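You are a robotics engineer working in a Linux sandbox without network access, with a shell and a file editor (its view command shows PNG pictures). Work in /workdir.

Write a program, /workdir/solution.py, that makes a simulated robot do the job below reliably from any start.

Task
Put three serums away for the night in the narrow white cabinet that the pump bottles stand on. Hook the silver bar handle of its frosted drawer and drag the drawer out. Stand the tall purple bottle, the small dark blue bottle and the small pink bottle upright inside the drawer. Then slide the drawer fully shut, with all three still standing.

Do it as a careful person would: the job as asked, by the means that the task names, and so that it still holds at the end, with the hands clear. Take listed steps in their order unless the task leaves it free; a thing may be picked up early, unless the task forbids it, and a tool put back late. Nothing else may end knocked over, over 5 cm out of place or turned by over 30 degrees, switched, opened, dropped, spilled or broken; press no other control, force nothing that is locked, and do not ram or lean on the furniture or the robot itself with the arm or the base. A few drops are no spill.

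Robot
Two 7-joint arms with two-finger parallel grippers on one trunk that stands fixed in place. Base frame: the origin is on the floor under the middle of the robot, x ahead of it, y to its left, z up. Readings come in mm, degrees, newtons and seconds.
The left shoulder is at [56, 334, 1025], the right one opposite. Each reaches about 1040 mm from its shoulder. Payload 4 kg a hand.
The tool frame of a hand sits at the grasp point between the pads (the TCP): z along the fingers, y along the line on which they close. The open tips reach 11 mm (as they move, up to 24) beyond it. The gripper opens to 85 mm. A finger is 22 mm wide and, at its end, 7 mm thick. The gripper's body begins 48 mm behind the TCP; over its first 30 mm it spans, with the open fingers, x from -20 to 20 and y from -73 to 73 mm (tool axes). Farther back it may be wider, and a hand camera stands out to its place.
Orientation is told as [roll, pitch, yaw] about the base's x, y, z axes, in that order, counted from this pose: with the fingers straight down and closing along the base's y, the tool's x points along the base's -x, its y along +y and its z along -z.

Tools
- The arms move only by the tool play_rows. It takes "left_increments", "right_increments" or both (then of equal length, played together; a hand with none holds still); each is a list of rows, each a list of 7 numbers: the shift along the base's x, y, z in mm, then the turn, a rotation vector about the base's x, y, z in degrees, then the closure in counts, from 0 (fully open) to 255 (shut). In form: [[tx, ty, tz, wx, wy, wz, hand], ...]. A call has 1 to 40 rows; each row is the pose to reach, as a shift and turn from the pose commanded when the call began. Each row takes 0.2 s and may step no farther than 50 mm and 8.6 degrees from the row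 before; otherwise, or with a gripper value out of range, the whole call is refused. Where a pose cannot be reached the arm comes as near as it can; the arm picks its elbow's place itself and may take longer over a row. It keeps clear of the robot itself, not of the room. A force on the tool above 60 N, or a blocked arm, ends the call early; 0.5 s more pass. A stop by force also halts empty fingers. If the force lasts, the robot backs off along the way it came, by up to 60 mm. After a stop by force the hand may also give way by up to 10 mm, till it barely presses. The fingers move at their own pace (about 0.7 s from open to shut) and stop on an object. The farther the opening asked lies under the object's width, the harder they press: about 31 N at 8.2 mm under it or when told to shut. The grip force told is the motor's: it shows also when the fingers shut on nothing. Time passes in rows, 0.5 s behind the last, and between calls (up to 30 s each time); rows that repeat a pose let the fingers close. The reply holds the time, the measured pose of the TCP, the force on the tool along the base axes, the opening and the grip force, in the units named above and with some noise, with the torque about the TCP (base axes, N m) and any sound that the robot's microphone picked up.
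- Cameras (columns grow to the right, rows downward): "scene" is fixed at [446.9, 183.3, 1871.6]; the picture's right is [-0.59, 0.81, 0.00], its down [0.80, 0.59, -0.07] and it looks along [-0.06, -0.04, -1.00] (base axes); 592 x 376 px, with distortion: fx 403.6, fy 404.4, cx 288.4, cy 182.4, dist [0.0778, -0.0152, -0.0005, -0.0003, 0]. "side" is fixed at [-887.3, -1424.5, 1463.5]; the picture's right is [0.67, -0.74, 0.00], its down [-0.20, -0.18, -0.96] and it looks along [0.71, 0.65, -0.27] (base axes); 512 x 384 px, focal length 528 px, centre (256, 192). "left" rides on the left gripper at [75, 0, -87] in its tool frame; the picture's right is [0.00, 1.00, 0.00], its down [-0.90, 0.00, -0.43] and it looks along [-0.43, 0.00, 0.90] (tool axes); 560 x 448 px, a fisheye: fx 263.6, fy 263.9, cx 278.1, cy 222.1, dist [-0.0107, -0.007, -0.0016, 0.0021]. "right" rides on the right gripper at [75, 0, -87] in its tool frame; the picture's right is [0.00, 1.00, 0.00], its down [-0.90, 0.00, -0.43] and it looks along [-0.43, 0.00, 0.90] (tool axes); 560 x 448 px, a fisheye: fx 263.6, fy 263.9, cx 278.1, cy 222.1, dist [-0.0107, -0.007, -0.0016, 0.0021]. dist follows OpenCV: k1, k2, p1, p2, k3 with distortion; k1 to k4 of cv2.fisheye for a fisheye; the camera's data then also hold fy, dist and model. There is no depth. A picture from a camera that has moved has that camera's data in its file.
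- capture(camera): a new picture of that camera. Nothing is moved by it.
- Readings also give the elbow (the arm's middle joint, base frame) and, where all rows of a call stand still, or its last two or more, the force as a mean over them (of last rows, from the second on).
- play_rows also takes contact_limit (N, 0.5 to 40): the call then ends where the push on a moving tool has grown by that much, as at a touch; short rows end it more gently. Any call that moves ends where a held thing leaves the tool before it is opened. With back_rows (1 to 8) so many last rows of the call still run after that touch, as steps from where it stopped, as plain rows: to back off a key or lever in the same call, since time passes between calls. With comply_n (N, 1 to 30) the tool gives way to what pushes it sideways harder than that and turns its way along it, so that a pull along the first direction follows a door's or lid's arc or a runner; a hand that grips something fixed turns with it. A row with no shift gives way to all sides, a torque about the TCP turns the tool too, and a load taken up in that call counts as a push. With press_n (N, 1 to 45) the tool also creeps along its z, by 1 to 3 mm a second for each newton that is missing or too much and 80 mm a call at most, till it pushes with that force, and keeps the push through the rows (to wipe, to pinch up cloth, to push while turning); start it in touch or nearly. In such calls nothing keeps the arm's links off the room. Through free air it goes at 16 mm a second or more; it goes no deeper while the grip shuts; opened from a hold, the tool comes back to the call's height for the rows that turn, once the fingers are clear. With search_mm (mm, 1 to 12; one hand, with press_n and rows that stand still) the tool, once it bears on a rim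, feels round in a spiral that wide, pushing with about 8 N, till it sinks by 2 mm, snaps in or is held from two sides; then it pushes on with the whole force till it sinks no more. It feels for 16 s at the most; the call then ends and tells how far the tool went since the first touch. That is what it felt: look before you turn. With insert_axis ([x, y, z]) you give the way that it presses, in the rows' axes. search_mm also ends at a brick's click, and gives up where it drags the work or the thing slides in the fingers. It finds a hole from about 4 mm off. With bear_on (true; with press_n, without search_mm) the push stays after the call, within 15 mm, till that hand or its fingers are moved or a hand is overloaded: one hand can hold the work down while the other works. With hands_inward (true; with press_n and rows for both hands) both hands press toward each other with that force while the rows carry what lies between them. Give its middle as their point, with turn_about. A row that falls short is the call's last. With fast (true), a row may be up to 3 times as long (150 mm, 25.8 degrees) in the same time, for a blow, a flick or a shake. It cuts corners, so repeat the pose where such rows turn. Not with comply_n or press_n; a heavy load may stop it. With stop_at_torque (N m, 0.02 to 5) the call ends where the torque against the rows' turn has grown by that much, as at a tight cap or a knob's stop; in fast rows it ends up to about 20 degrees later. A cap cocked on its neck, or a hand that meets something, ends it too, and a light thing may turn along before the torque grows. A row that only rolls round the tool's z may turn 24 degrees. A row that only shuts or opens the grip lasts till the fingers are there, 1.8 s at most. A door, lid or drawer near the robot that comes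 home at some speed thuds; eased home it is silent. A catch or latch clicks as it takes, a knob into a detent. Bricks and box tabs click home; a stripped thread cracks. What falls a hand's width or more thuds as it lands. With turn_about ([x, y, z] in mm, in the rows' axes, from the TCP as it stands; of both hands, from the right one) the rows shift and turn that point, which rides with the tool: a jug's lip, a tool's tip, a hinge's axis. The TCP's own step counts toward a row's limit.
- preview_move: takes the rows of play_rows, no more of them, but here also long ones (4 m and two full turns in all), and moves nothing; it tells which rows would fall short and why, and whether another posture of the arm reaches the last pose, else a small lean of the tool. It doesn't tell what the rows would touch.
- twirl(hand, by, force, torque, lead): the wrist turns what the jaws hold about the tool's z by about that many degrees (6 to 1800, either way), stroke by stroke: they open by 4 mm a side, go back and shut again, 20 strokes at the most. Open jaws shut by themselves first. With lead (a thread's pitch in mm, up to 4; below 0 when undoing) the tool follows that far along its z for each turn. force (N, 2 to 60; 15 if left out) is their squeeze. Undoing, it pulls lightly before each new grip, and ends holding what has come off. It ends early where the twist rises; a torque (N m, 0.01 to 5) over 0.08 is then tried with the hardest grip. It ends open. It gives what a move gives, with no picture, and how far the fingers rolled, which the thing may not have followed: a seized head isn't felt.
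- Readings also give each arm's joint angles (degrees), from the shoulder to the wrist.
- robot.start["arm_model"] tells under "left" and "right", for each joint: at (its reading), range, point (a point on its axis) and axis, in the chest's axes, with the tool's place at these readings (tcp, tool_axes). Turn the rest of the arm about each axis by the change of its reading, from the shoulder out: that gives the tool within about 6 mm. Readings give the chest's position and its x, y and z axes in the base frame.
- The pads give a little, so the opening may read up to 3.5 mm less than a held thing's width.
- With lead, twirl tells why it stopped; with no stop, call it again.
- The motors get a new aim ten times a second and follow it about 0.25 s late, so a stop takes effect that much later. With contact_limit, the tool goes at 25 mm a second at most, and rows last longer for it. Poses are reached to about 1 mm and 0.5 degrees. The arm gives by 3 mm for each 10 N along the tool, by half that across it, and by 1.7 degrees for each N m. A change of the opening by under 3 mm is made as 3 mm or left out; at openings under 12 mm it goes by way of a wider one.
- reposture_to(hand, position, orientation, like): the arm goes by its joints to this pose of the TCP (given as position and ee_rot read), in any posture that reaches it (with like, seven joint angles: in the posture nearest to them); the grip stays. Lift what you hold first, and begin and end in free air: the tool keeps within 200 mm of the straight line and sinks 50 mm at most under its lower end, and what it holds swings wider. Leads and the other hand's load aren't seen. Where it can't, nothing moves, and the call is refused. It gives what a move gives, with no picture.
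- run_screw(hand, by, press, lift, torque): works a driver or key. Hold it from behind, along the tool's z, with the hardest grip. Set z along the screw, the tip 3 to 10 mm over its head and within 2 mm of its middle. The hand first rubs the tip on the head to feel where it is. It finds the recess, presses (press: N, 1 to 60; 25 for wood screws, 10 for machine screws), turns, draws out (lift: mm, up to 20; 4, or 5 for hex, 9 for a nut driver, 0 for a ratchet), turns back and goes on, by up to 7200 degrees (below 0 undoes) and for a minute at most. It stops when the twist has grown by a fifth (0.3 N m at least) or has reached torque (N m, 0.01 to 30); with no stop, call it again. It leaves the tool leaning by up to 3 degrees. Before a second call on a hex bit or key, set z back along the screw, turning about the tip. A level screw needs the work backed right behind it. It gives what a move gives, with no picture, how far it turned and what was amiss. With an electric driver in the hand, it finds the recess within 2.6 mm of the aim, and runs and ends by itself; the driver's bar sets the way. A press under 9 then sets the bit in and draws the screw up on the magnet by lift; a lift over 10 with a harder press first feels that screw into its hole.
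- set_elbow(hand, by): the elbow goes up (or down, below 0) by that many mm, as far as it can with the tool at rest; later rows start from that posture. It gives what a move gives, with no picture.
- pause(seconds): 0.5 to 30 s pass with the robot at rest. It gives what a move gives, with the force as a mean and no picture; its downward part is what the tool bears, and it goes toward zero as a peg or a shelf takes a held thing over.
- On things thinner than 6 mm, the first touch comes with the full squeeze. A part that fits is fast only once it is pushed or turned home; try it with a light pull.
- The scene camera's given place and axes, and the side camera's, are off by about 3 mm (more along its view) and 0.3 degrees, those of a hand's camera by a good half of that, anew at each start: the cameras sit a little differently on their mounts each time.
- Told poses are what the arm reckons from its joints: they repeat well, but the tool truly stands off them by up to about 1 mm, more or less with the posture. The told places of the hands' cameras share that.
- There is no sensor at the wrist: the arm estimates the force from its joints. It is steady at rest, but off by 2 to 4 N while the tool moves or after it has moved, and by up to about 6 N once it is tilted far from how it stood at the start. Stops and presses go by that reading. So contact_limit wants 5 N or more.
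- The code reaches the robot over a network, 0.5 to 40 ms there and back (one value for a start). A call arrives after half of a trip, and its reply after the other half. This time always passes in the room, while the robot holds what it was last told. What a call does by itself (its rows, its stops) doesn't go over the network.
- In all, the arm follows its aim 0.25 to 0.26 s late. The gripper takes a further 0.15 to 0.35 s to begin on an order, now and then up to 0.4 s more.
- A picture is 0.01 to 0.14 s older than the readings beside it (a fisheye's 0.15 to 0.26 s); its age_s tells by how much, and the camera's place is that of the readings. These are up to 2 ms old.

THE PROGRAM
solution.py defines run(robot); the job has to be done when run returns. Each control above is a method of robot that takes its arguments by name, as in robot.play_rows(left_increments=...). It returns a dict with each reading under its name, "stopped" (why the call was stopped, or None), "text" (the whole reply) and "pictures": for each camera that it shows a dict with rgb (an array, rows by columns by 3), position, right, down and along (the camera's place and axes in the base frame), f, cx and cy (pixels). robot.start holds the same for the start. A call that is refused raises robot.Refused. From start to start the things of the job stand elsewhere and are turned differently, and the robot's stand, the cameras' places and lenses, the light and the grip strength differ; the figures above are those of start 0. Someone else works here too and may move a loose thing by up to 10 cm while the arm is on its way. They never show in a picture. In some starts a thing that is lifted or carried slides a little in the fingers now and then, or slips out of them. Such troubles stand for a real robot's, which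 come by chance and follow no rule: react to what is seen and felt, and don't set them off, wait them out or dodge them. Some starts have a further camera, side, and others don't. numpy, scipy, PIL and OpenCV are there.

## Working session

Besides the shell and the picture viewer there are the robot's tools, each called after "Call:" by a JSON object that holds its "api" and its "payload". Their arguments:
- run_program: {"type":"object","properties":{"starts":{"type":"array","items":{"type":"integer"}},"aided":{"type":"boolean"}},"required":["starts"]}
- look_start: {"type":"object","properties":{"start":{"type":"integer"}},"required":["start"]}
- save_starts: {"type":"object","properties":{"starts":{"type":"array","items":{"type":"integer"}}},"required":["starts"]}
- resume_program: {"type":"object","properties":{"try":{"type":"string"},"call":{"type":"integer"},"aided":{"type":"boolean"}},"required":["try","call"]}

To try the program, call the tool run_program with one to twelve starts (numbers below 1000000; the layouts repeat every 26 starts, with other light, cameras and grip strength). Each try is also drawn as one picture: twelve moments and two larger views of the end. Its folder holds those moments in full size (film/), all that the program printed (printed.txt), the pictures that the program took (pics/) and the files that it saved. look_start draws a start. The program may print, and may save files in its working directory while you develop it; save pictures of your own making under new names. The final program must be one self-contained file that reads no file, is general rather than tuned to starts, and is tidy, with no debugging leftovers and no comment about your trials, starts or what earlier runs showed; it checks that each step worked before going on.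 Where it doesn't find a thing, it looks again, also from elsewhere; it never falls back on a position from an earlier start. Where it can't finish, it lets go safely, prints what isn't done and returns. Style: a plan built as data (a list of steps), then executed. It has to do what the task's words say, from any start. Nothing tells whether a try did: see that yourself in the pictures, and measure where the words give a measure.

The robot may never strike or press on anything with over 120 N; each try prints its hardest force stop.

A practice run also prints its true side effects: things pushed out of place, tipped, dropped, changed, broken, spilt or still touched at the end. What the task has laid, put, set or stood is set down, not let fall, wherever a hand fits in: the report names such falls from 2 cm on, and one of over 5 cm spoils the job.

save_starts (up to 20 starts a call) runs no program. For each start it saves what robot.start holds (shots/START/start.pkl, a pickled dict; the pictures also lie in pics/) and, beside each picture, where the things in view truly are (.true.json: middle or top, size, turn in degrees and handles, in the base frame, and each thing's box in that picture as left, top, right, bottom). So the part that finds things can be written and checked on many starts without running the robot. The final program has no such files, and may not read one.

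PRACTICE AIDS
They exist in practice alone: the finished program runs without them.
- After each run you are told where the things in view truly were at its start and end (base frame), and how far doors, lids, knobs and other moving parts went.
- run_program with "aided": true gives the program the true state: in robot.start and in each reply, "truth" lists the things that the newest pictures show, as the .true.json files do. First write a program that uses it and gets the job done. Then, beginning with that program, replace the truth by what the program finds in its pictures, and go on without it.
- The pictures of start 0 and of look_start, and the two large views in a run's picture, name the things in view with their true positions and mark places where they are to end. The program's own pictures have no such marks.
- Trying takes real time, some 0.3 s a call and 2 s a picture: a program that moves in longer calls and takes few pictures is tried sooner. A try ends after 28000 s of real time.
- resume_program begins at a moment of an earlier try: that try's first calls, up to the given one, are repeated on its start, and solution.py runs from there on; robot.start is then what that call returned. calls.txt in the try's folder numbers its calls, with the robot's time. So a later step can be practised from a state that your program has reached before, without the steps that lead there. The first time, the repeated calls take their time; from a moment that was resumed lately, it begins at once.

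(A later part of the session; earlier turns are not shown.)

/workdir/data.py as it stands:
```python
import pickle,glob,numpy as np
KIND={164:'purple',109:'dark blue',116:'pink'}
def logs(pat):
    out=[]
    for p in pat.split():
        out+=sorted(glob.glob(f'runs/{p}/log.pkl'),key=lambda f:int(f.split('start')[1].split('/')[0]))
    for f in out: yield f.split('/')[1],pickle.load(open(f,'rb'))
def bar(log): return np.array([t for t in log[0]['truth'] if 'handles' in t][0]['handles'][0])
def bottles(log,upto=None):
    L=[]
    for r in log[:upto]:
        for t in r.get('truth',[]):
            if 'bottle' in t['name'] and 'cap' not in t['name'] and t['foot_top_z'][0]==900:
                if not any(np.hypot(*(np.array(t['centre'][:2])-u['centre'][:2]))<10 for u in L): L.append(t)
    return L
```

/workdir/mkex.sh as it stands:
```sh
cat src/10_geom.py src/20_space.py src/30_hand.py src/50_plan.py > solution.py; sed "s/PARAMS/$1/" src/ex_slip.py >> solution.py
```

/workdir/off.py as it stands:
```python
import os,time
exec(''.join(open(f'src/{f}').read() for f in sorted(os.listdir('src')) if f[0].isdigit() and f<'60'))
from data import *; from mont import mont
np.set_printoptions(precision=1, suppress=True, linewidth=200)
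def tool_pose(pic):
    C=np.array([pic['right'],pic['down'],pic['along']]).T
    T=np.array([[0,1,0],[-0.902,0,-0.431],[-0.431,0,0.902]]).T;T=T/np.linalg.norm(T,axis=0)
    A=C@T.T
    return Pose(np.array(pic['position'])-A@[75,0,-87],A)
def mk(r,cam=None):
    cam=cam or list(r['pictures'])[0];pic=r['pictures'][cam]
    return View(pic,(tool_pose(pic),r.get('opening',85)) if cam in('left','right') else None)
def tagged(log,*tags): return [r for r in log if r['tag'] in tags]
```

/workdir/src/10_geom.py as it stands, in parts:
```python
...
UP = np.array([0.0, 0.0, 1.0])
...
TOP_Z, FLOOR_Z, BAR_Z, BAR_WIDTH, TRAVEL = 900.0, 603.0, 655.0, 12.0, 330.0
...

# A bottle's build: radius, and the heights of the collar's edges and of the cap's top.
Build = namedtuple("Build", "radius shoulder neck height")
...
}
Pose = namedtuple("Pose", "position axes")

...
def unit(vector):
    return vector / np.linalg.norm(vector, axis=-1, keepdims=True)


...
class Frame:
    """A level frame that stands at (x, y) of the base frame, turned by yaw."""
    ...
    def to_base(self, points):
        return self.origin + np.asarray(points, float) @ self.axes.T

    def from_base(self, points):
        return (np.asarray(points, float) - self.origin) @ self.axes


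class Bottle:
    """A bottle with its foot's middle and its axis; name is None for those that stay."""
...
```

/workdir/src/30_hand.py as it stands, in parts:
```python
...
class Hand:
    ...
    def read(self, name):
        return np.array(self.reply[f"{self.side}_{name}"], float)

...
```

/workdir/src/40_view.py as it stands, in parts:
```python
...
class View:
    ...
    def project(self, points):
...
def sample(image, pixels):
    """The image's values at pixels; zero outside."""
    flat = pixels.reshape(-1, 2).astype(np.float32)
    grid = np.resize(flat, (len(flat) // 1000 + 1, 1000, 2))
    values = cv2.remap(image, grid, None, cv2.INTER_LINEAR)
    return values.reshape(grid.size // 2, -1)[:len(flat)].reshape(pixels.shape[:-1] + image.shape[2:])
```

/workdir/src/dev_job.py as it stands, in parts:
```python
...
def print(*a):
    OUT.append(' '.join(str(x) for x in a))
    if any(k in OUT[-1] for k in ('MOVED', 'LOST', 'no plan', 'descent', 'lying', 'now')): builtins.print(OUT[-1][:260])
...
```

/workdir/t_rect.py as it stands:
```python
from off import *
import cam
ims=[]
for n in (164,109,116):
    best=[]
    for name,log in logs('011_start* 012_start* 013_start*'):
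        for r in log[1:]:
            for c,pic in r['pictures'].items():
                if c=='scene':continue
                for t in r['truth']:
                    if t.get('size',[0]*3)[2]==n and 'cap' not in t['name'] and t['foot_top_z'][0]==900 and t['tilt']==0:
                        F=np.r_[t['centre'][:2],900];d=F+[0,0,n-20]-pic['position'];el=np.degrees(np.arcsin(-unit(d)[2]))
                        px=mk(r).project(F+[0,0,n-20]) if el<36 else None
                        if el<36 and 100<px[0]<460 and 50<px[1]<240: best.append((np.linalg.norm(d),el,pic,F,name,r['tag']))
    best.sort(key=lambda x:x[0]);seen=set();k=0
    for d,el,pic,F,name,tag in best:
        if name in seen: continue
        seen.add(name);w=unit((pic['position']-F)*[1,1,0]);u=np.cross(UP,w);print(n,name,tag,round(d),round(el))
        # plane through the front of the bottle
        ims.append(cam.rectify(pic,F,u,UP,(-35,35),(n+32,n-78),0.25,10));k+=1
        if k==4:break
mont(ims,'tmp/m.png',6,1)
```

View /workdir/tmp/m.png

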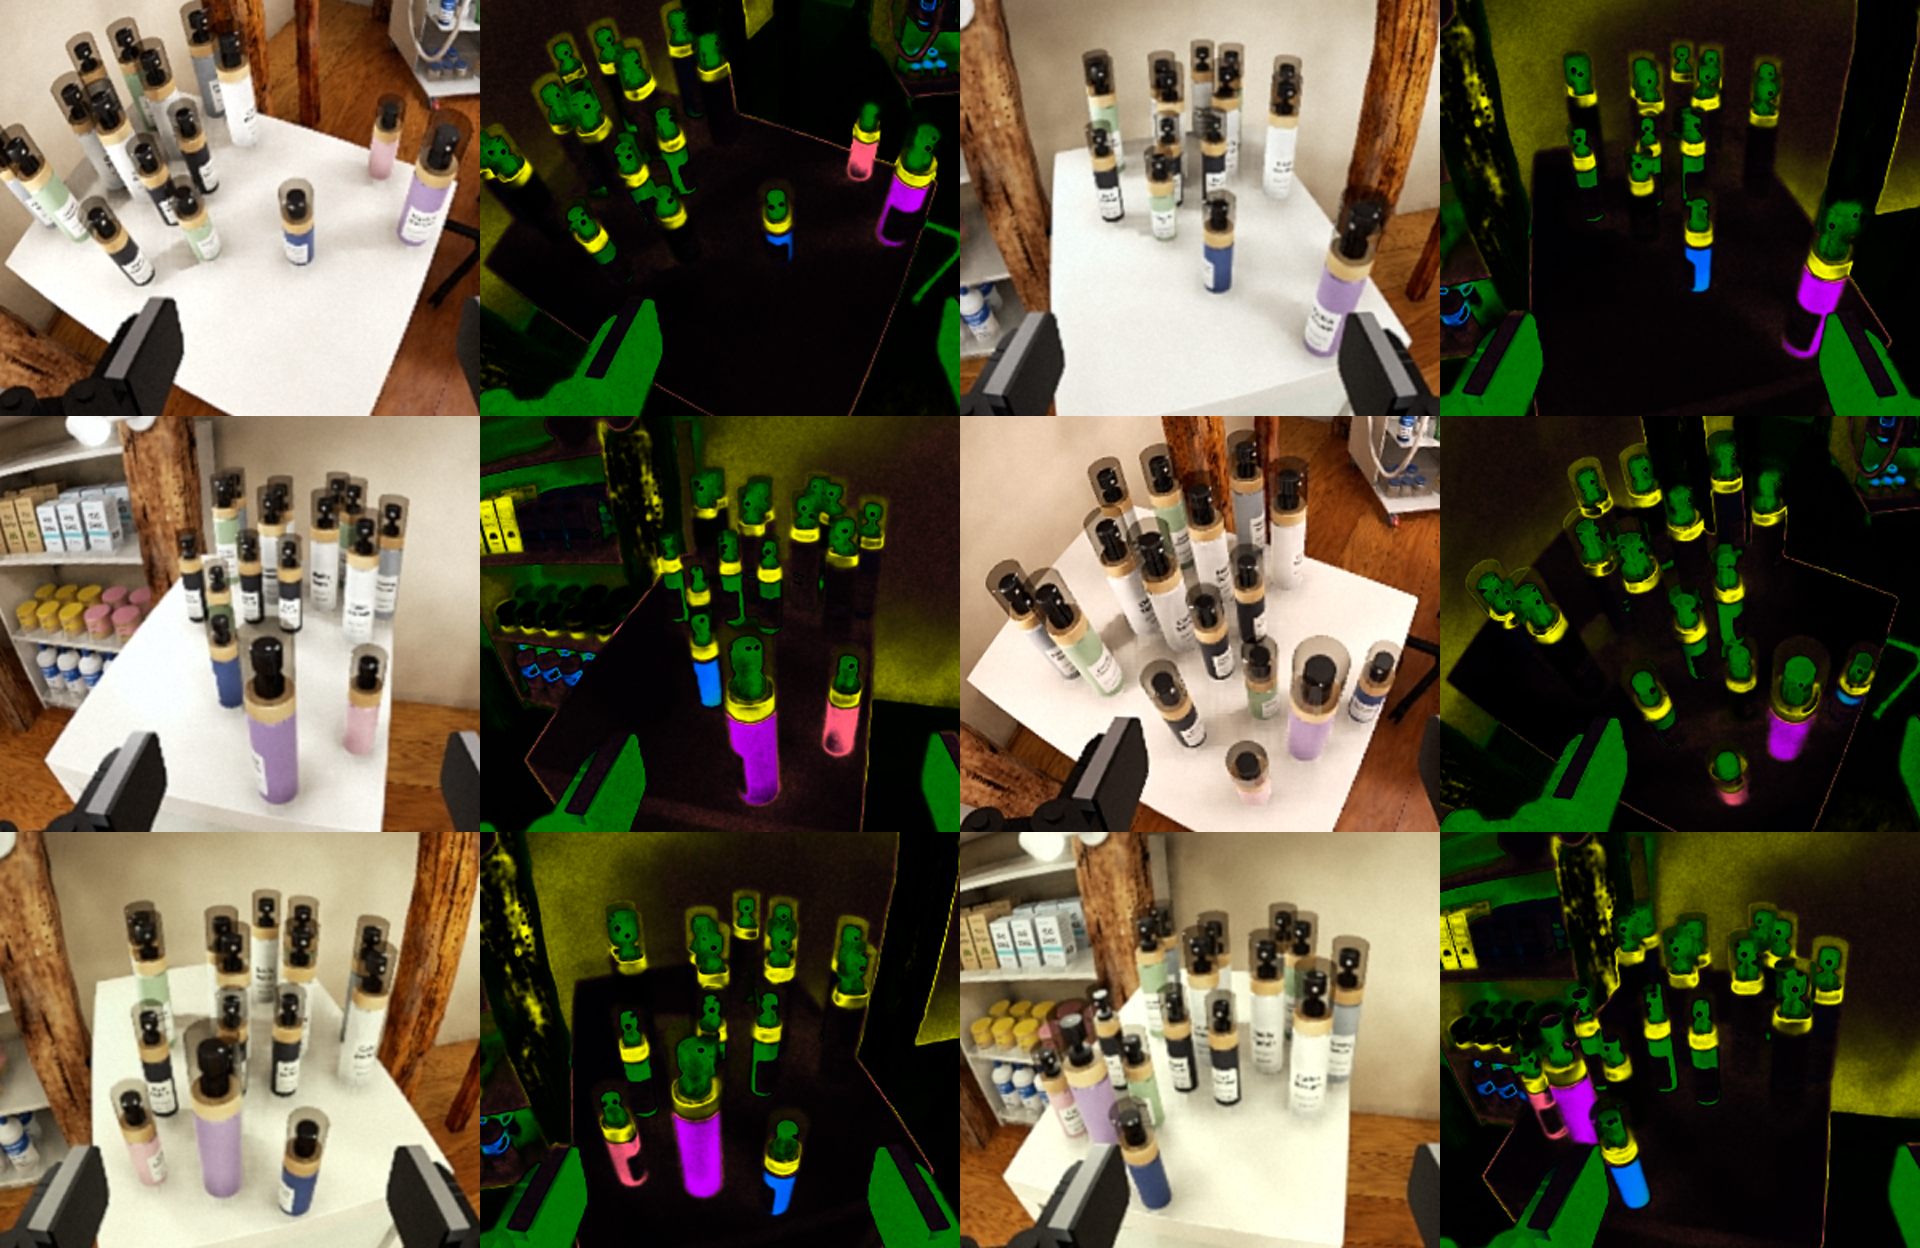

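```bash
cd /workdir; cat >> data.py <<'E'
def tb(r): return [t for t in r.get('truth',[]) if 'bottle' in t['name'] and 'cap' not in t['name']]
E
sed -i "s/for t in r\['truth'\]:/for t in tb(r):/" t_rect.py; python t_rect.py; python - <<'E'
from data import *
name,log=next(logs('012_start6'))
for r in log[:9]:
    for t in r['truth']:
        if 'cap' in t['name'] and r['tag']=='R1': print(t)
print([ (t['centre'],t['size'],t['foot_top_z']) for t in tb(log[6])])
E
```

```text
164 013_start25 around dark blue 112 21
164 012_start14 around dark blue 129 18
164 013_start22 V3 0 253 35
164 013_start16 V3 0 272 32
109 012_start15 around purple 260 32
109 013_start20 V3 1 354 34
109 012_start8 R1 405 36
109 011_start1 R1 410 35
116 012_start7 around dark blue 151 36
116 013_start20 around dark blue 169 31
116 013_start17 around dark blue 176 30
116 013_start19 around dark blue 177 30
{'name': 'serum bottle cap', 'centre': [846.0, 3.0, 1051.0], 'size': [37.0, 37.0, 48.0], 'yaw': -114.0, 'tilt': 0, 'foot_top_z': [1027.0, 1075.0]}
{'name': 'serum bottle cap', 'centre': [864.0, 129.0, 1000.0], 'size': [30.0, 30.0, 32.0], 'yaw': -135.0, 'tilt': 0, 'foot_top_z': [984.0, 1016.0]}
{'name': 'serum bottle cap', 'centre': [899.0, 303.0, 1016.0], 'size': [30.0, 30.0, 37.0], 'yaw': -53.0, 'tilt': 0, 'foot_top_z': [997.0, 1034.0]}
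[([846.0, 3.0, 982.0], [37.0, 37.0, 164.0], [900.0, 1064.0]), ([864.0, 129.0, 955.0], [30.0, 30.0, 109.0], [900.0, 1009.0]), ([938.0, 2.0, 958.0], [30.0, 30.0, 116.0], [900.0, 1016.0]), ([1051.0, 141.0, 986.0], [37.0, 37.0, 172.0], [900.0, 1072.0]), ([903.0, 223.0, 959.0], [30.0, 30.0, 118.0], [900.0, 1018.0]), ([991.0, 205.0, 966.0], [30.0, 30.0, 132.0], [900.0, 1032.0]), ([899.0, 303.0, 963.0], [30.0, 30.0, 126.0], [900.0, 1026.0])]
```

View /workdir/tmp/m.png

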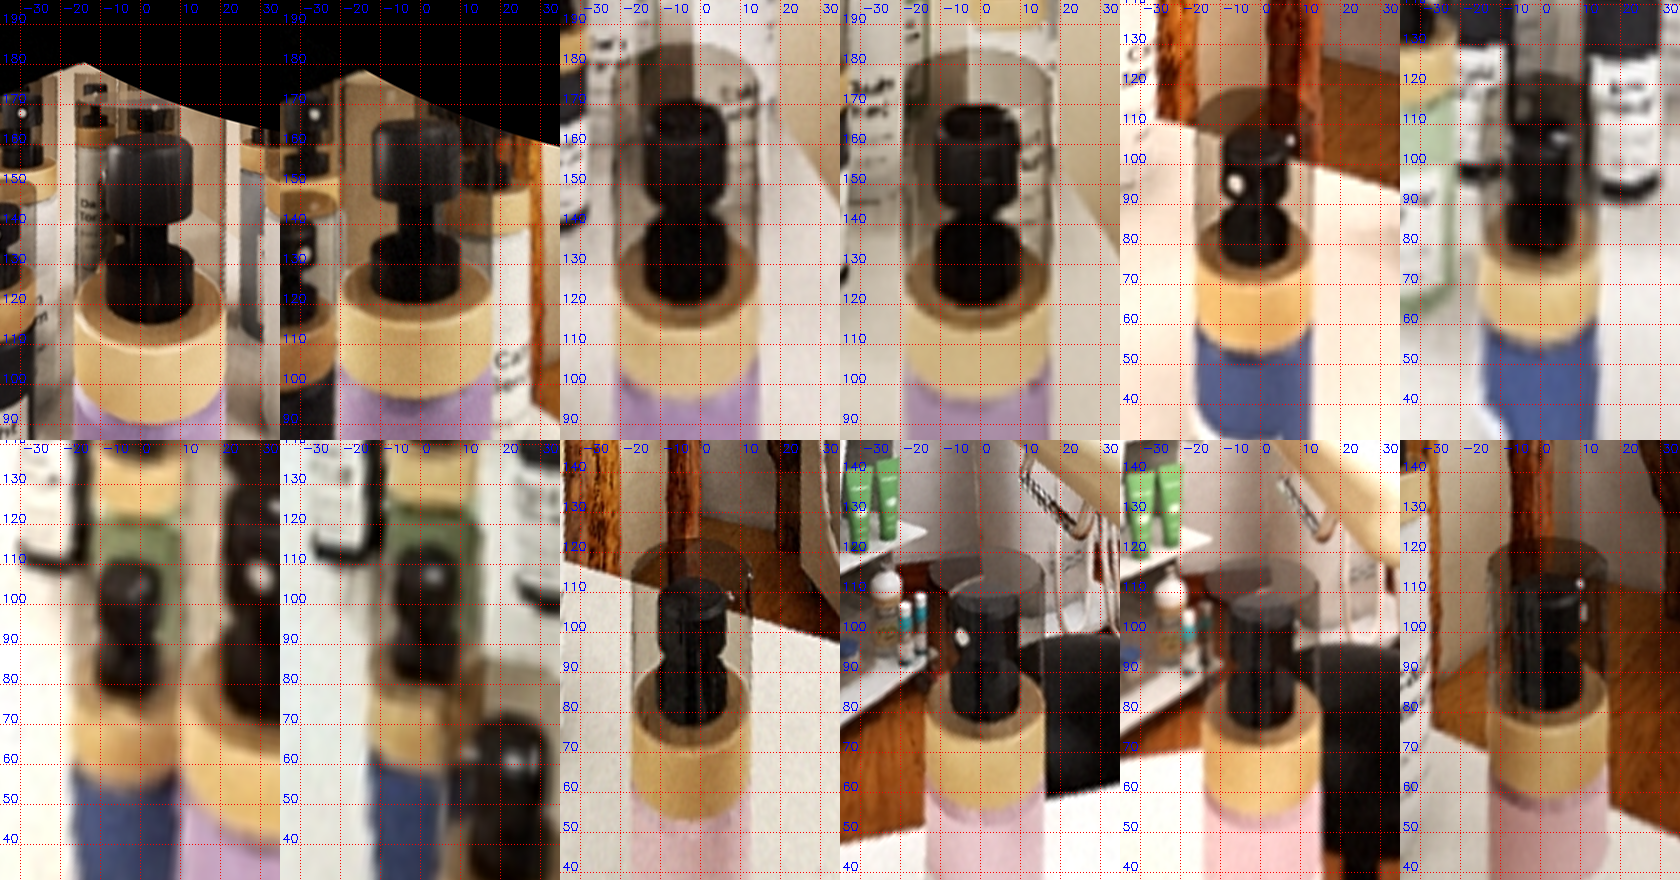

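```bash
cd /workdir; python - <<'E'
from data import *
import collections
D=collections.Counter()
for name,log in logs('012_start* 013_start*'):
    for r in log:
        for t in r.get('truth',[]):
            if 'cap' in t['name'] and t['tilt']==0:
                for b in tb(r):
                    if np.hypot(*(np.array(b['centre'][:2])-t['centre'][:2]))<3 and b['foot_top_z'][0]==900: D[b['size'][2],tuple(t['size']),tuple(t['foot_top_z'])]+=1
for k in sorted(D): print(k,D[k])
E
```

```text
(109.0, (30.0, 30.0, 32.0), (984.0, 1016.0)) 608
(109.0, (30.0, 30.0, 32.0), (985.0, 1017.0)) 1
(126.0, (30.0, 30.0, 37.0), (997.0, 1034.0)) 639
(162.0, (37.0, 37.0, 48.0), (1024.0, 1072.0)) 41
(164.0, (37.0, 37.0, 48.0), (1027.0, 1075.0)) 346
(164.0, (37.0, 37.0, 48.0), (1027.0, 1076.0)) 1
(167.0, (37.0, 37.0, 49.0), (1029.0, 1078.0)) 146
```

```bash
cd /workdir; python - <<'E'
s=open('src/10_geom.py').read()
a=s.index("# A bottle's build");b=s.index('Pose = namedtuple')
s=s[:a]+'''

class Build(namedtuple("Build", "radius height")):
    """A pump bottle's size. Its gold collar runs from the shoulder to the neck."""

    neck = property(lambda self: 0.725 * self.height)
    shoulder = property(lambda self: self.neck - self.radius)
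    pump = property(lambda self: 0.94 * self.height)


SMALL, MEDIUM, TALL = Build(15.0, 116), Build(15.0, 132), Build(18.5, 175)
SERUMS = {"purple": TALL, "dark blue": SMALL, "pink": SMALL}
# Colours beside the cabinet's white, as the mean and spread of log red/green, blue/green and brightness.
COLOURS = {
    "purple": ((0.15, 0.23, -0.25), (0.07, 0.10, 0.32)),
    "dark blue": ((-0.14, 0.38, -0.85), (0.11, 0.17, 0.43)),
    "pink": ((0.15, 0.01, -0.13), (0.055, 0.07, 0.25)),
    "gold": ((0.17, -0.33, -0.30), (0.085, 0.11, 0.31)),
}
'''+s[b:]
open('src/10_geom.py','w').write(s)
E
cat > src/44_bottles.py <<'E'


# ---------------------------------------------------------------- finding bottles

class Sight:
    """A view in the cabinet's frame, with a map of how well each pixel fits each colour."""

    def __init__(self, view, frame, white):
        self.view, self.frame, self.eye = view, frame, frame.from_base(view.position)
        level = np.log(ndimage.gaussian_filter(view.rgb, (0.5, 0.5, 0)) / white + 0.08)
        tone = np.stack([level[..., 0] - level[..., 1], level[..., 2] - level[..., 1], level.mean(-1)], -1)
        self.maps = {name: np.exp(-0.5 * (((tone - mean) / spread) ** 2).sum(-1))
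                     for name, (mean, spread) in COLOURS.items()}
        self.maps["black"] = np.clip((-1.0 - tone[..., 2]) / 0.6, 0, 1) * np.exp(-8 * tone[..., 0] ** 2)
        self.maps = {name: (fit * view.clear).astype(np.float32) for name, fit in self.maps.items()}

    def pixels(self, points):
        return self.view.project(self.frame.to_base(points))

    def spots(self, feet, axis, heights, rim):
        """Pixels of points round bottles' axes; rim holds their steps toward the camera and aside."""
        aside = unit(np.cross(axis, self.eye - feet))
        basis = np.stack([np.cross(aside, axis), aside, np.broadcast_to(axis, aside.shape)], -2)
        steps = np.array([(*step, height) for height in heights for step in rim])
        return self.pixels(feet[..., None, :] + steps @ basis)

    def share(self, colour, *where):
        return sample(self.maps[colour], self.spots(*where)).mean(-1)

    def head_fit(self, build, feet, axis=UP):
        """How well a gold collar with a black pump on it shows for bottles at feet."""
        r = build.radius
        collar = self.share("gold", feet, axis, build.shoulder + r * np.array([0.3, 0.8]), arc(r))
        spill = (self.share("gold", feet, axis, [build.neck - r / 2], flanks(r + 4))
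                 + self.share("gold", feet, axis, [build.shoulder - 5], arc(r)[1:-1])) / 2
        pump = self.share("black", feet, axis, [build.neck + 4, build.pump - 9, build.pump - 1],
                          flanks(0.35 * r))
        return np.sqrt(np.maximum(collar - spill, 0) * pump)

    def body_fit(self, name, feet, axis=UP):
        """How well the colour of a serum shows for bottles at feet; a label may hide half of it."""
        build = SERUMS[name]
        heights = np.linspace(8, build.shoulder - 5, 7)
        return (self.share(name, feet, axis, heights, arc(build.radius))
                - self.share(name, feet, axis, heights, flanks(build.radius + 4)))

    def in_view(self, build, feet, others=()):
        """Whether the heads of bottles standing at feet show: neither behind the hand nor behind others."""
        seen = sample(self.view.clear, self.spots(feet, UP, [build.shoulder, build.pump],
                                                  flanks(build.radius))).min(-1) > 0.99
        for other in others:
            seen &= ~self.hides(other, feet + UP * (build.neck - build.radius / 2))
        return seen

    def hides(self, bottle, points):
        """Whether a standing bottle lies on the lines of sight to points."""
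        lines = points - self.eye
        share = (lines[..., :2] @ (bottle.foot - self.eye)[:2]) / (lines[..., :2] ** 2).sum(-1)
        nearest = self.eye + share[..., None] * lines - bottle.foot
        slope = np.abs(lines[..., 2]) / np.linalg.norm(lines[..., :2], axis=-1)
        reach = bottle.build.radius * slope + 3
        behind = (share < 1) & (nearest[..., 2] < bottle.build.height + reach)
        same = np.abs(nearest[..., 2] - bottle.build.neck + bottle.build.radius / 2) < 12 + reach
        return (np.linalg.norm(nearest[..., :2], axis=-1) < bottle.build.radius + 5) & (behind | same)


def arc(radius):
    angles = np.radians([-60, -30, 0, 30, 60])
    return np.c_[radius * np.cos(angles), radius * np.sin(angles)]


def flanks(distance):
    return [(0, -distance), (0, distance)]


def grid_of(xs, ys, z):
    return np.stack(np.meshgrid(xs, ys, [z]), -1).reshape(-1, 3).astype(float)


def white_of(view, frame, points):
    """The colour in which a view shows a white surface that is given by points."""
    pixels = view.project(frame.to_base(points))
    colours = sample(view.rgb, pixels)[sample(view.clear, pixels) > 0.99]
    if len(colours) < 50:
        colours = view.rgb[view.clear > 0]
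    return np.median(colours[colours.min(1) >= np.percentile(colours.min(1), 55)], 0) + 1


TOP_GRID = grid_of(np.arange(24, 488, 3), np.arange(-168, 169, 3), TOP_Z)


def survey(sights):
    """The bottles that stand on the cabinet, with the serums named."""
    builds = (SMALL, MEDIUM, TALL)
    fits = np.array([[sight.head_fit(build, TOP_GRID) for sight in sights] for build in builds])
    seen = np.array([[sight.in_view(build, TOP_GRID) for sight in sights] for build in builds])
    bottles = []
    while True:
        votes = (fits * seen).sum(1) - 0.5 * (fits * seen).max(1) - 0.25 * (seen & (fits < 0.1)).sum(1)
        kind, cell = np.unravel_index(votes.argmax(), votes.shape)
        if votes[kind, cell] < 0.5:
            break
        found = Bottle(None, builds[kind], TOP_GRID[cell])
        found.votes = votes[kind, cell]
        bottles.append(found)
        for build, shown in zip(builds, seen):
            apart = np.linalg.norm(TOP_GRID - found.foot, axis=-1) > build.radius + found.build.radius - 3
            heads = TOP_GRID + UP * (build.neck - build.radius / 2)
            shown &= apart & ~np.array([sight.hides(found, heads) for sight in sights])
    for name, build in SERUMS.items():
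        hues = [(np.mean(sorted(sight.body_fit(name, bottle.foot) for sight in sights)[-2:]), index)
                for index, bottle in enumerate(bottles) if bottle.build.radius == build.radius]
        hue, index = max(hues, default=(0, None))
        if hue > 0.1:
            bottles[index].name, bottles[index].build = name, build
            bottles[index].hue = sorted(hues)[-2:]
    return bottles
E
cat >> off.py <<'E'
def sight(r,f): 
    v=mk(r);return Sight(v,f,white_of(v,f,TOP_GRID[::7]))
def truth_bottles(log,f,upto=None):
    return [(f.from_base(np.r_[t['centre'][:2],900]),t['size'][2]) for t in bottles(log,upto)]
E
cat > t_sur.py <<'E'
from off import *
import sys
for name,log in logs(sys.argv[1]):
    f=Frame(*bar(log)[:2],45);t=time.time()
    rs=[r for r in log if r['tag'] in sys.argv[2].split(',') and list(r['pictures'])[0] in sys.argv[3]]
    S=[sight(r,f) for r in rs];B=survey(S);T=truth_bottles(log,f,30)
    out=[];used=set()
    for b in B:
        d=[np.linalg.norm(b.foot-p) for p,h in T];i=int(np.argmin(d))
        if d[i]>12 or i in used: out.append(f'FALSE({b.foot[0]:.0f},{b.foot[1]:.0f},{b.build.height},v{b.votes:.1f},d{d[i]:.0f})')
        else:
            used.add(i)
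            if b.name: out.append(f"{b.name[:2]}{'' if KIND.get(T[i][1])==b.name else ' WRONG'} e{d[i]:.0f} v{b.votes:.1f} h{b.hue[-1][0]:.2f}/{b.hue[0][0]:.2f}")
            elif abs(b.build.height-T[i][1])>14 or d[i]>7: out.append(f'off({T[i][0][0]:.0f},{T[i][0][1]:.0f},{T[i][1]}->{b.build.height},d{d[i]:.0f})')
    out+=[f'miss({p[0]:.0f},{p[1]:.0f},{h:.0f})' for i,(p,h) in enumerate(T) if i not in used and p[0]<330]
    print(name,len(S),len(B),'' if sum(bool(b.name) for b in B)==3 else 'UNNAMED',' '.join(out),'%.1fs'%(time.time()-t))
E
python t_sur.py '011_start* 012_start* 010_start*' home,L2,R1,R2 left,right
```

```text
011_start0 5 15  pi e1 v2.5 h0.39/0.02 da e1 v1.9 h0.40/0.01 pu e2 v1.7 h0.51/0.00 FALSE(393,-21,175,v0.9,d91) FALSE(381,123,175,v0.6,d17) FALSE(342,36,175,v0.5,d15) 1.3s
011_start1 5 14  da e4 v2.6 h0.35/0.01 pi e2 v2.6 h0.61/0.01 off(356,-2,172.0->175,d8) pu e2 v1.9 h0.74/0.00 FALSE(414,75,175,v1.9,d13) FALSE(471,-75,175,v0.8,d121) FALSE(408,-6,175,v0.6,d52) 1.3s
012_start2 5 15  pi e1 v2.7 h0.44/0.04 da e2 v2.1 h0.51/0.01 off(332,146,167.0->175,d8) pu e5 v1.7 h0.78/0.01 FALSE(429,-36,132,v0.8,d153) FALSE(342,54,175,v0.5,d60) 1.3s
012_start3 5 13  pu e3 v2.5 h0.64/0.00 da e1 v2.4 h0.48/0.01 pi e2 v1.9 h0.69/0.00 off(408,83,167.0->175,d12) FALSE(411,-3,175,v0.6,d53) 1.2s
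012_start4 5 15  pi e4 v2.9 h0.70/0.00 off(245,-41,132.0->132,d8) off(315,-2,172.0->175,d9) da e6 v2.5 h0.46/0.01 FALSE(378,81,175,v2.1,d14) pu e8 v2.1 h0.67/0.00 FALSE(435,-69,175,v0.8,d125) FALSE(387,-102,175,v0.7,d82) FALSE(372,0,175,v0.7,d57) 1.3s
012_start5 5 15  pu e6 v2.3 h0.71/0.03 da e4 v2.3 h0.53/0.01 off(298,83,167.0->175,d8) pi e5 v1.8 h0.44/0.02 off(243,-161,172.0->175,d11) FALSE(315,-99,175,v0.8,d75) FALSE(366,-66,175,v0.7,d90) 1.3s
012_start6 5 14  da e2 v2.6 h0.53/0.01 pu e4 v2.6 h0.59/0.00 pi e4 v2.1 h0.68/-0.00 FALSE(408,0,175,v0.5,d52) FALSE(462,-69,175,v0.5,d112) 1.2s
012_start7 5 15  pi e2 v2.8 h0.64/0.03 da e3 v2.3 h0.53/0.01 pu e4 v1.3 h0.55/0.00 FALSE(399,0,175,v0.7,d121) FALSE(348,57,175,v0.6,d66) off(389,157,162.0->175,d7) 1.2s
012_start8 5 13  pu e3 v2.4 h0.41/0.01 da e2 v2.3 h0.37/0.01 pi e2 v1.8 h0.53/0.02 FALSE(399,-3,175,v0.5,d50) 1.2s
012_start9 5 14  da e3 v2.3 h0.47/0.01 pi e3 v2.2 h0.55/0.01 off(389,83,167.0->175,d9) pu e7 v1.3 h0.65/0.00 FALSE(486,-105,132,v0.7,d154) FALSE(393,0,175,v0.5,d53) 1.2s
012_start10 5 13  pi e3 v2.7 h0.63/0.01 da e2 v2.1 h0.39/0.01 pu e3 v1.9 h0.67/0.01 FALSE(429,-42,132,v0.8,d151) 1.2s
012_start11 5 15  pi e1 v2.5 h0.59/0.02 da e1 v1.9 h0.51/0.01 pu e3 v1.7 h0.72/0.01 FALSE(354,-72,175,v0.9,d93) FALSE(306,-105,175,v0.7,d77) 1.2s
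012_start14 5 15  pi e1 v2.4 h0.35/0.01 da e2 v2.0 h0.55/0.01 pu e1 v1.2 h0.61/0.01 FALSE(321,-99,175,v1.1,d80) FALSE(366,-69,175,v0.9,d92) 1.3s
012_start15 5 13  off(283,-41,132.0->116,d8) da e3 v1.9 h0.46/0.00 pi e5 v1.8 h0.42/0.01 off(348,-75,172.0->175,d12) off(353,-2,172.0->175,d8) pu e1 v1.4 h0.45/0.00 FALSE(414,-93,175,v0.7,d69) off(346,-160,172.0->175,d11) 1.2s
010_start12 5 14  pi e1 v2.4 h0.67/0.06 off(295,83,167.0->175,d11) da e3 v2.1 h0.57/0.01 pu e4 v1.7 h0.70/0.00 FALSE(324,-108,175,v0.7,d89) off(298,-2,172.0->175,d9) 1.2s
010_start13 5 14  da e5 v2.2 h0.40/0.01 pu e6 v2.2 h0.65/0.00 off(349,-1,172.0->175,d8) pi e4 v1.9 h0.69/0.01 off(398,83,167.0->175,d10) FALSE(345,-159,175,v1.1,d74) FALSE(408,0,175,v0.6,d59) FALSE(423,-96,175,v0.5,d82) 1.2s
010_start14 5 15  pi e4 v2.4 h0.40/0.01 off(251,-2,172.0->175,d8) da e2 v1.9 h0.43/0.01 pu e4 v1.0 h0.52/0.03 FALSE(363,-69,175,v0.8,d90) FALSE(315,-99,175,v0.8,d74) 1.3s
010_start15 5 12  da e2 v2.2 h0.44/0.00 pi e4 v2.1 h0.44/0.04 off(348,-75,172.0->175,d9) off(283,-41,132.0->116,d8) off(353,-2,172.0->175,d9) pu e4 v1.5 h0.48/0.00 FALSE(342,-156,175,v0.7,d66) 1.1s
010_start16 5 14  da e4 v2.5 h0.35/0.01 pu e5 v2.1 h0.70/0.00 off(374,83,167.0->175,d10) pi e2 v1.3 h0.68/0.01 FALSE(378,0,175,v0.6,d53) FALSE(387,-90,175,v0.5,d70) 1.2s
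010_start17 5 13  pu e1 v2.1 h0.47/0.02 da e3 v1.8 h0.42/0.01 pi e3 v1.7 h0.44/0.02 FALSE(423,-36,132,v0.6,d146) 1.2s
010_start18 5 13  pi e2 v2.3 h0.60/0.03 da e2 v1.9 h0.44/0.00 pu e5 v1.6 h0.68/0.05 FALSE(390,-21,175,v0.8,d112) 1.2s
010_start19 5 15  pi e1 v2.1 h0.45/0.00 da e0 v2.0 h0.42/0.01 pu e2 v1.9 h0.51/0.01 FALSE(357,-75,175,v0.9,d57) 1.2s
010_start20 5 15  pi e0 v2.5 h0.66/0.02 da e3 v2.2 h0.52/0.01 pu e2 v1.8 h0.69/0.01 off(395,83,167.0->175,d8) FALSE(339,-159,175,v1.7,d71) FALSE(396,0,175,v0.7,d50) FALSE(417,-96,175,v0.6,d78) FALSE(456,-69,175,v0.6,d115) 1.2s
010_start21 5 15  da e5 v1.6 h0.43/0.01 pi e0 v1.6 h0.47/0.03 pu e6 v1.2 h0.58/0.00 FALSE(351,-72,175,v0.8,d91) FALSE(306,-105,175,v0.6,d75) 1.2s
010_start22 5 14  da e3 v2.3 h0.40/0.01 pi e1 v2.3 h0.51/0.01 pu e2 v2.3 h0.74/0.00 off(370,83,167.0->175,d8) FALSE(372,0,175,v0.6,d51) FALSE(393,-93,175,v0.6,d79) 1.2s
010_start24 5 13  pi e1 v2.7 h0.61/0.01 da e2 v2.3 h0.41/0.01 off(332,126,167.0->175,d7) pu e7 v1.7 h0.72/0.00 FALSE(393,-24,175,v0.8,d115) 1.2s
```

```bash
cd /workdir; sed -i "s/if d\[i\]>12 or i in used: out.append/if (d[i]>12 or i in used) and b.foot[0]>300: pass\n        elif d[i]>12 or i in used: out.append/; s/elif abs(b.build.height-T\[i\]\[1\])>14 or d\[i\]>7/elif (abs(b.build.height-T[i][1])>14 or d[i]>7) and b.foot[0]<280/" t_sur.py; python t_sur.py '013_start*' 'home,V1 0,V2 0' left;  python t_sur.py '011_start* 012_start*' 'home,L2,look purple' left; python t_sur.py '011_start* 012_start*' 'home,L2' left
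```

```text
013_start12 3 14  FALSE(246,-75,175,v1.8,d73) da e3 v1.7 h0.26/0.01 pi e5 v1.7 h0.52/-0.01 pu e7 v1.4 h0.68/0.00 FALSE(246,-156,175,v1.2,d77) 0.9s
013_start13 3 14  pi e1 v1.4 h0.53/0.00 da e2 v1.3 h0.29/0.01 pu e4 v1.3 h0.72/0.00 0.8s
013_start16 3 13 UNNAMED da e5 v1.6 h0.30/0.01 pu e5 v1.2 h0.65/0.00 miss(82,-140,116) 0.8s
013_start17 3 14  pi e1 v1.4 h0.46/0.03 da e3 v1.4 h0.24/0.01 off(211,-78,172.0->175,d7) pu e3 v1.2 h0.51/0.04 off(276,-107,172.0->175,d8) 0.8s
013_start18 3 13  pi e2 v1.6 h0.63/-0.00 da e3 v1.5 h0.29/0.01 pu e5 v1.2 h0.62/0.00 0.8s
013_start19 3 14  pi e7 v1.7 h0.42/-0.00 pu e5 v1.7 h0.44/0.00 da e4 v1.6 h0.26/0.01 off(124,34,118.0->116,d9) 0.8s
013_start20 3 14  pi e3 v1.7 h0.54/0.02 pu e4 v1.3 h0.70/0.00 da e8 v0.6 h0.18/0.01 0.8s
013_start21 3 14  pu e5 v1.5 h0.77/0.00 FALSE(177,-57,116,v1.4,d16) da e2 v1.3 h0.26/0.01 FALSE(189,0,116,v0.9,d13) pi e3 v0.9 h0.66/0.01 FALSE(291,-3,175,v0.7,d48) FALSE(222,-141,175,v0.7,d23) miss(185,13,130) miss(172,-42,132) miss(234,-161,172) 0.7s
013_start22 3 14  da e3 v1.7 h0.30/0.01 pi e4 v1.6 h0.61/-0.01 pu e6 v1.3 h0.72/0.00 0.7s
013_start23 3 13 UNNAMED pi e1 v1.7 h0.67/-0.00 pu e8 v1.5 h0.36/0.00 miss(131,-5,109) 0.7s
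013_start24 3 13  pi e3 v1.7 h0.60/-0.00 da e3 v1.6 h0.32/0.01 pu e3 v1.4 h0.49/0.00 off(276,-117,172.0->175,d9) 0.7s
013_start25 3 14  pi e1 v1.6 h0.62/-0.00 da e2 v1.5 h0.28/0.01 pu e3 v1.3 h0.49/0.01 0.8s
011_start0 3 14 UNNAMED pi e3 v1.6 h0.41/-0.00 pu e5 v0.8 h0.39/0.00 miss(70,46,109) 0.8s
011_start1 3 14  da e7 v1.6 h0.16/0.01 pi e4 v1.4 h0.47/0.00 pu e5 v1.1 h0.29/0.00 0.8s
012_start2 3 14  pi e2 v1.6 h0.38/0.00 da e2 v1.1 h0.11/0.01 pu e1 v1.1 h0.41/0.00 0.8s
012_start3 3 13  pu e6 v1.5 h0.33/0.00 da e4 v0.8 h0.14/0.01 pi e2 v0.6 h0.59/0.00 0.8s
012_start4 3 15  off(245,-41,132.0->132,d8) pi e4 v1.7 h0.57/-0.01 da e7 v1.5 h0.19/0.01 pu e8 v1.2 h0.61/0.00 0.8s
012_start5 3 14  pu e5 v1.3 h0.31/0.00 off(130,34,118.0->116,d7) pi e5 v1.0 h0.40/0.02 da e6 v0.7 h0.12/0.00 miss(243,-161,172) 0.8s
012_start6 3 13  pi e3 v1.7 h0.61/-0.00 pu e3 v1.5 h0.39/0.00 da e2 v0.9 h0.18/0.01 0.8s
012_start7 3 13  pi e2 v1.7 h0.64/0.00 da e3 v1.5 h0.12/0.01 pu e4 v0.8 h0.37/0.00 0.8s
012_start8 3 13  pu e4 v1.4 h0.45/0.00 da e2 v0.9 h0.21/0.01 pi e2 v0.8 h0.53/0.00 0.8s
012_start9 3 14  pi e1 v1.6 h0.36/0.01 da e3 v1.2 h0.13/0.01 pu e5 v0.7 h0.48/0.00 0.8s
012_start10 3 13 UNNAMED pi e3 v1.6 h0.42/0.01 pu e1 v1.0 h0.60/0.01 0.8s
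012_start11 3 14  pi e2 v1.5 h0.47/0.02 da e1 v1.4 h0.14/0.01 pu e2 v1.2 h0.61/0.00 0.8s
012_start14 3 15 UNNAMED pu e3 v1.3 h0.57/0.00 pi e1 v0.7 h0.19/0.00 0.8s
012_start15 3 14  pi e7 v1.5 h0.60/-0.00 da e5 v1.3 h0.13/0.00 pu e4 v1.0 h0.25/0.01 0.8s
011_start0 2 10 UNNAMED pi e3 v0.9 h0.37/-0.01 miss(64,104,164) miss(70,46,109) miss(218,144,126) 0.5s
011_start1 2 13  da e7 v0.9 h0.16/0.01 pi e4 v0.8 h0.42/-0.01 pu e5 v0.6 h0.16/0.00 0.5s
012_start2 2 12 UNNAMED pi e2 v0.9 h0.38/-0.00 pu e1 v0.5 h0.30/0.00 miss(218,156,126) 0.5s
012_start3 2 13  pu e9 v1.0 h0.34/0.00 da e4 v0.8 h0.14/0.01 pi e2 v0.6 h0.59/-0.00 0.5s
012_start4 2 13 UNNAMED off(245,-41,132.0->132,d8) pi e4 v1.0 h0.46/-0.01 pu e8 v0.7 h0.45/0.00 0.5s
012_start5 2 14  off(130,34,118.0->116,d7) pu e5 v0.8 h0.30/0.00 pi e5 v0.7 h0.30/0.00 da e6 v0.7 h0.12/0.00 miss(243,-161,172) 0.5s
012_start6 2 13  pi e3 v1.1 h0.61/-0.00 pu e3 v1.0 h0.39/0.00 da e2 v0.9 h0.18/0.01 0.5s
012_start7 2 11 UNNAMED pi e2 v1.0 h0.64/-0.00 miss(51,154,164) miss(218,163,126) 0.5s
012_start8 2 13  da e2 v0.9 h0.17/0.01 pi e2 v0.8 h0.53/-0.00 pu e7 v0.8 h0.43/0.00 0.5s
012_start9 2 12 UNNAMED pi e1 v0.9 h0.34/0.01 da e3 v0.8 h0.13/0.01 miss(141,60,164) 0.5s
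012_start10 2 11 UNNAMED pi e2 v0.9 h0.39/0.01 pu e3 v0.5 h0.40/0.00 miss(218,143,126) 0.5s
012_start11 2 12  pi e2 v0.9 h0.44/0.02 da e1 v0.8 h0.11/0.01 pu e2 v0.6 h0.44/0.00 miss(122,34,118) 0.5s
012_start14 2 15 UNNAMED pi e1 v0.7 h0.19/-0.01 pu e3 v0.7 h0.51/0.00 0.6s
012_start15 2 12 UNNAMED pi e7 v0.9 h0.40/-0.01 da e6 v0.7 h0.10/0.00 0.5s
```

```bash
cd /workdir; sed -i 's/shoulder = property(lambda self: self.neck - self.radius)/shoulder = property(lambda self: self.neck - 17)/' src/10_geom.py
python - <<'E'
s=open('src/44_bottles.py').read()
s=s.replace("build.shoulder + r * np.array([0.3, 0.8]), arc(r))","[build.neck - 10, build.neck - 3], arc(r))")
s=s.replace("[build.neck - r / 2], flanks(r + 4))","[build.neck - 7], flanks(r + 4))").replace("[build.shoulder - 5], arc(r)[1:-1])","[build.shoulder - 3], arc(r)[1:-1])")
s=s.replace("build.neck - build.radius / 2","build.neck - 7").replace("bottle.build.neck + bottle.build.radius / 2","bottle.build.neck + 7")
s=s.replace('''    def body_fit(''','''    def pump_fit(self, build, feet, axis=UP):
        """How sharply the outline of the pump's head shows for bottles at feet."""
        r = 0.56 * build.radius
        inside, outside = (sample(self.light, self.spots(feet, axis, [build.pump], -arc(r + step, 100)))
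                           for step in (-1.2, 1.2))
        return np.clip(outside - inside, -0.3, 0.6).mean(-1)

    def body_fit(''')
s=s.replace("def arc(radius):\n    angles = np.radians([-60, -30, 0, 30, 60])","def arc(radius, span=60):\n    angles = np.radians(np.linspace(-span, span, span // 12))")
s=s.replace('''        self.maps = {name: np.exp''','''        self.light = tone[..., 2].astype(np.float32)
        self.maps = {name: np.exp''')
open('src/44_bottles.py','w').write(s)
E
cat > t_fit.py <<'E'
from off import *
import collections
H={'purple':164,'dark blue':109,'pink':116}
E=collections.defaultdict(list)
def peak(g,s,pw=0.85):
    w=np.maximum(s-pw*s.max(),0);return (w@g)/w.sum(),s.max()
for name,log in logs('011_start* 012_start* 013_start*'):
    f=Frame(*bar(log)[:2],45)
    for n in H:
        rs=[[r for r in log if r['tag']==k+' '+n][:1] for k in('look','hover','around')]
        if not all(rs): continue
        rs=[r[0] for r in rs];t=[t for t in tb(rs[0]) if t['size'][2]==H[n]]
        if not t: continue
        F=f.from_base(np.r_[t[0]['centre'][:2],900]);B=SERUMS[n]
        g=F+grid_of(np.arange(-12,13),np.arange(-12,13),0)
        h=unit(rs[1]['pose'][1][:,2]*[1,1,0]);R=np.array([h,np.cross(UP,h)])
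        S=[sight(r,f) for r in rs]
        hd=[s.head_fit(B,g) for s in S];pm=[s.pump_fit(B,g) for s in S];bd=[s.body_fit(n,g) for s in S]
        for k,s in dict(head0=hd[0],head1=hd[1],head2=hd[2],pump0=pm[0],pump1=pm[1],pump2=pm[2],body0=bd[0],all0=hd[0]+pm[0]+bd[0],all1=hd[1]+pm[1]+bd[1],all01=hd[0]+pm[0]+bd[0]+hd[1]+pm[1]+bd[1]).items():
            if s.max()<=0: E[k,n].append([99,99,0]);continue
            p,m=peak(g,s);E[k,n].append([*(R@(p-F)),m])
for k in sorted(E):
    e=np.array(E[k]);print(k,len(e),'mean',e.mean(0)[:2],'sd',e.std(0)[:2],'max',np.abs(e).max(0)[:2],'score %.2f min %.2f'%(e[:,2].mean(),e[:,2].min()))
E
python t_fit.py
```

```text
('all0', 'dark blue') 25 mean [-0.9 -0.1] sd [1.6 2.2] max [4.7 5.3] score 1.38 min 1.15
('all0', 'pink') 22 mean [-0.2 -0.3] sd [1.6 2.1] max [3.  5.5] score 1.44 min 0.79
('all0', 'purple') 26 mean [-0.5  0.2] sd [1.9 2.3] max [4.5 4.4] score 1.32 min 0.87
('all01', 'dark blue') 25 mean [-0.4 -0.2] sd [1.4 2.2] max [3.3 5.4] score 2.16 min 1.71
('all01', 'pink') 22 mean [ 0.  -0.3] sd [1.7 2.2] max [3.2 5.6] score 2.31 min 1.44
('all01', 'purple') 26 mean [-0.4  0.1] sd [1.6 2.2] max [3.2 4.2] score 2.08 min 1.46
('all1', 'dark blue') 25 mean [ 0.  -0.3] sd [1.5 2.3] max [4.1 5.3] score 0.85 min 0.72
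('all1', 'pink') 22 mean [ 0.4 -0.2] sd [2.1 2.3] max [5.6 5.9] score 0.94 min 0.69
('all1', 'purple') 26 mean [0.1 0.1] sd [2.  2.3] max [5.5 4.9] score 0.83 min 0.45
('body0', 'dark blue') 25 mean [ 6.5 -0.7] sd [2.1 2.4] max [11.5  6.3] score 0.21 min 0.09
('body0', 'pink') 22 mean [0.8 0.1] sd [1.8 2.1] max [3.6 5.5] score 0.48 min 0.09
('body0', 'purple') 26 mean [3.8 0.5] sd [2.7 2.5] max [10.4  4.8] score 0.42 min 0.25
('head0', 'dark blue') 25 mean [0.3 0. ] sd [1.5 2.3] max [3.7 5.5] score 0.65 min 0.56
('head0', 'pink') 22 mean [ 0.7 -0.4] sd [1.5 2. ] max [3.2 5.5] score 0.63 min 0.49
('head0', 'purple') 26 mean [1.5 0.3] sd [1.8 2.3] max [4.8 5. ] score 0.56 min 0.41
('head1', 'dark blue') 25 mean [4.1 0.4] sd [2.  2.4] max [9.6 6.1] score 0.49 min 0.42
('head1', 'pink') 22 mean [ 3.5 -0. ] sd [2.4 2.4] max [7.7 5.5] score 0.42 min 0.31
('head1', 'purple') 26 mean [5.1 0.6] sd [2.5 2.5] max [10.9  6.2] score 0.45 min 0.26
('head2', 'dark blue') 25 mean [-0.5 -0.2] sd [1.7 2.2] max [3.8 5.2] score 0.33 min 0.23
('head2', 'pink') 22 mean [-0.4 -0.6] sd [1.7 2.3] max [3.9 5.3] score 0.34 min 0.13
('head2', 'purple') 26 mean [ 1.5 -0.6] sd [3.3 2.3] max [9.6 4.5] score 0.36 min 0.21
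('pump0', 'dark blue') 25 mean [-1.5 -0.1] sd [1.6 2.2] max [5.3 5.7] score 0.60 min 0.60
('pump0', 'pink') 22 mean [-1.9 -1.1] sd [4.5 2.7] max [13.5  7. ] score 0.45 min 0.21
('pump0', 'purple') 26 mean [-1.7  0.3] sd [3.2 3.8] max [10.5 12.5] score 0.51 min 0.22
('pump1', 'dark blue') 25 mean [-0.6 -0.3] sd [1.5 2.2] max [3.9 5.2] score 0.60 min 0.57
('pump1', 'pink') 22 mean [-0.5 -0.5] sd [1.8 2.3] max [4.2 5.9] score 0.56 min 0.25
('pump1', 'purple') 26 mean [-1.3 -0. ] sd [1.9 2.3] max [6.5 4.8] score 0.58 min 0.31
('pump2', 'dark blue') 25 mean [-1.3 -0.3] sd [1.3 2.2] max [3.8 5.7] score 0.60 min 0.57
('pump2', 'pink') 22 mean [-1.6 -0.1] sd [4.1 2.2] max [10.3  5. ] score 0.51 min 0.28
('pump2', 'purple') 26 mean [-2.4 -0.3] sd [3.7 2.1] max [12.7  3.6] score 0.53 min 0.26
```

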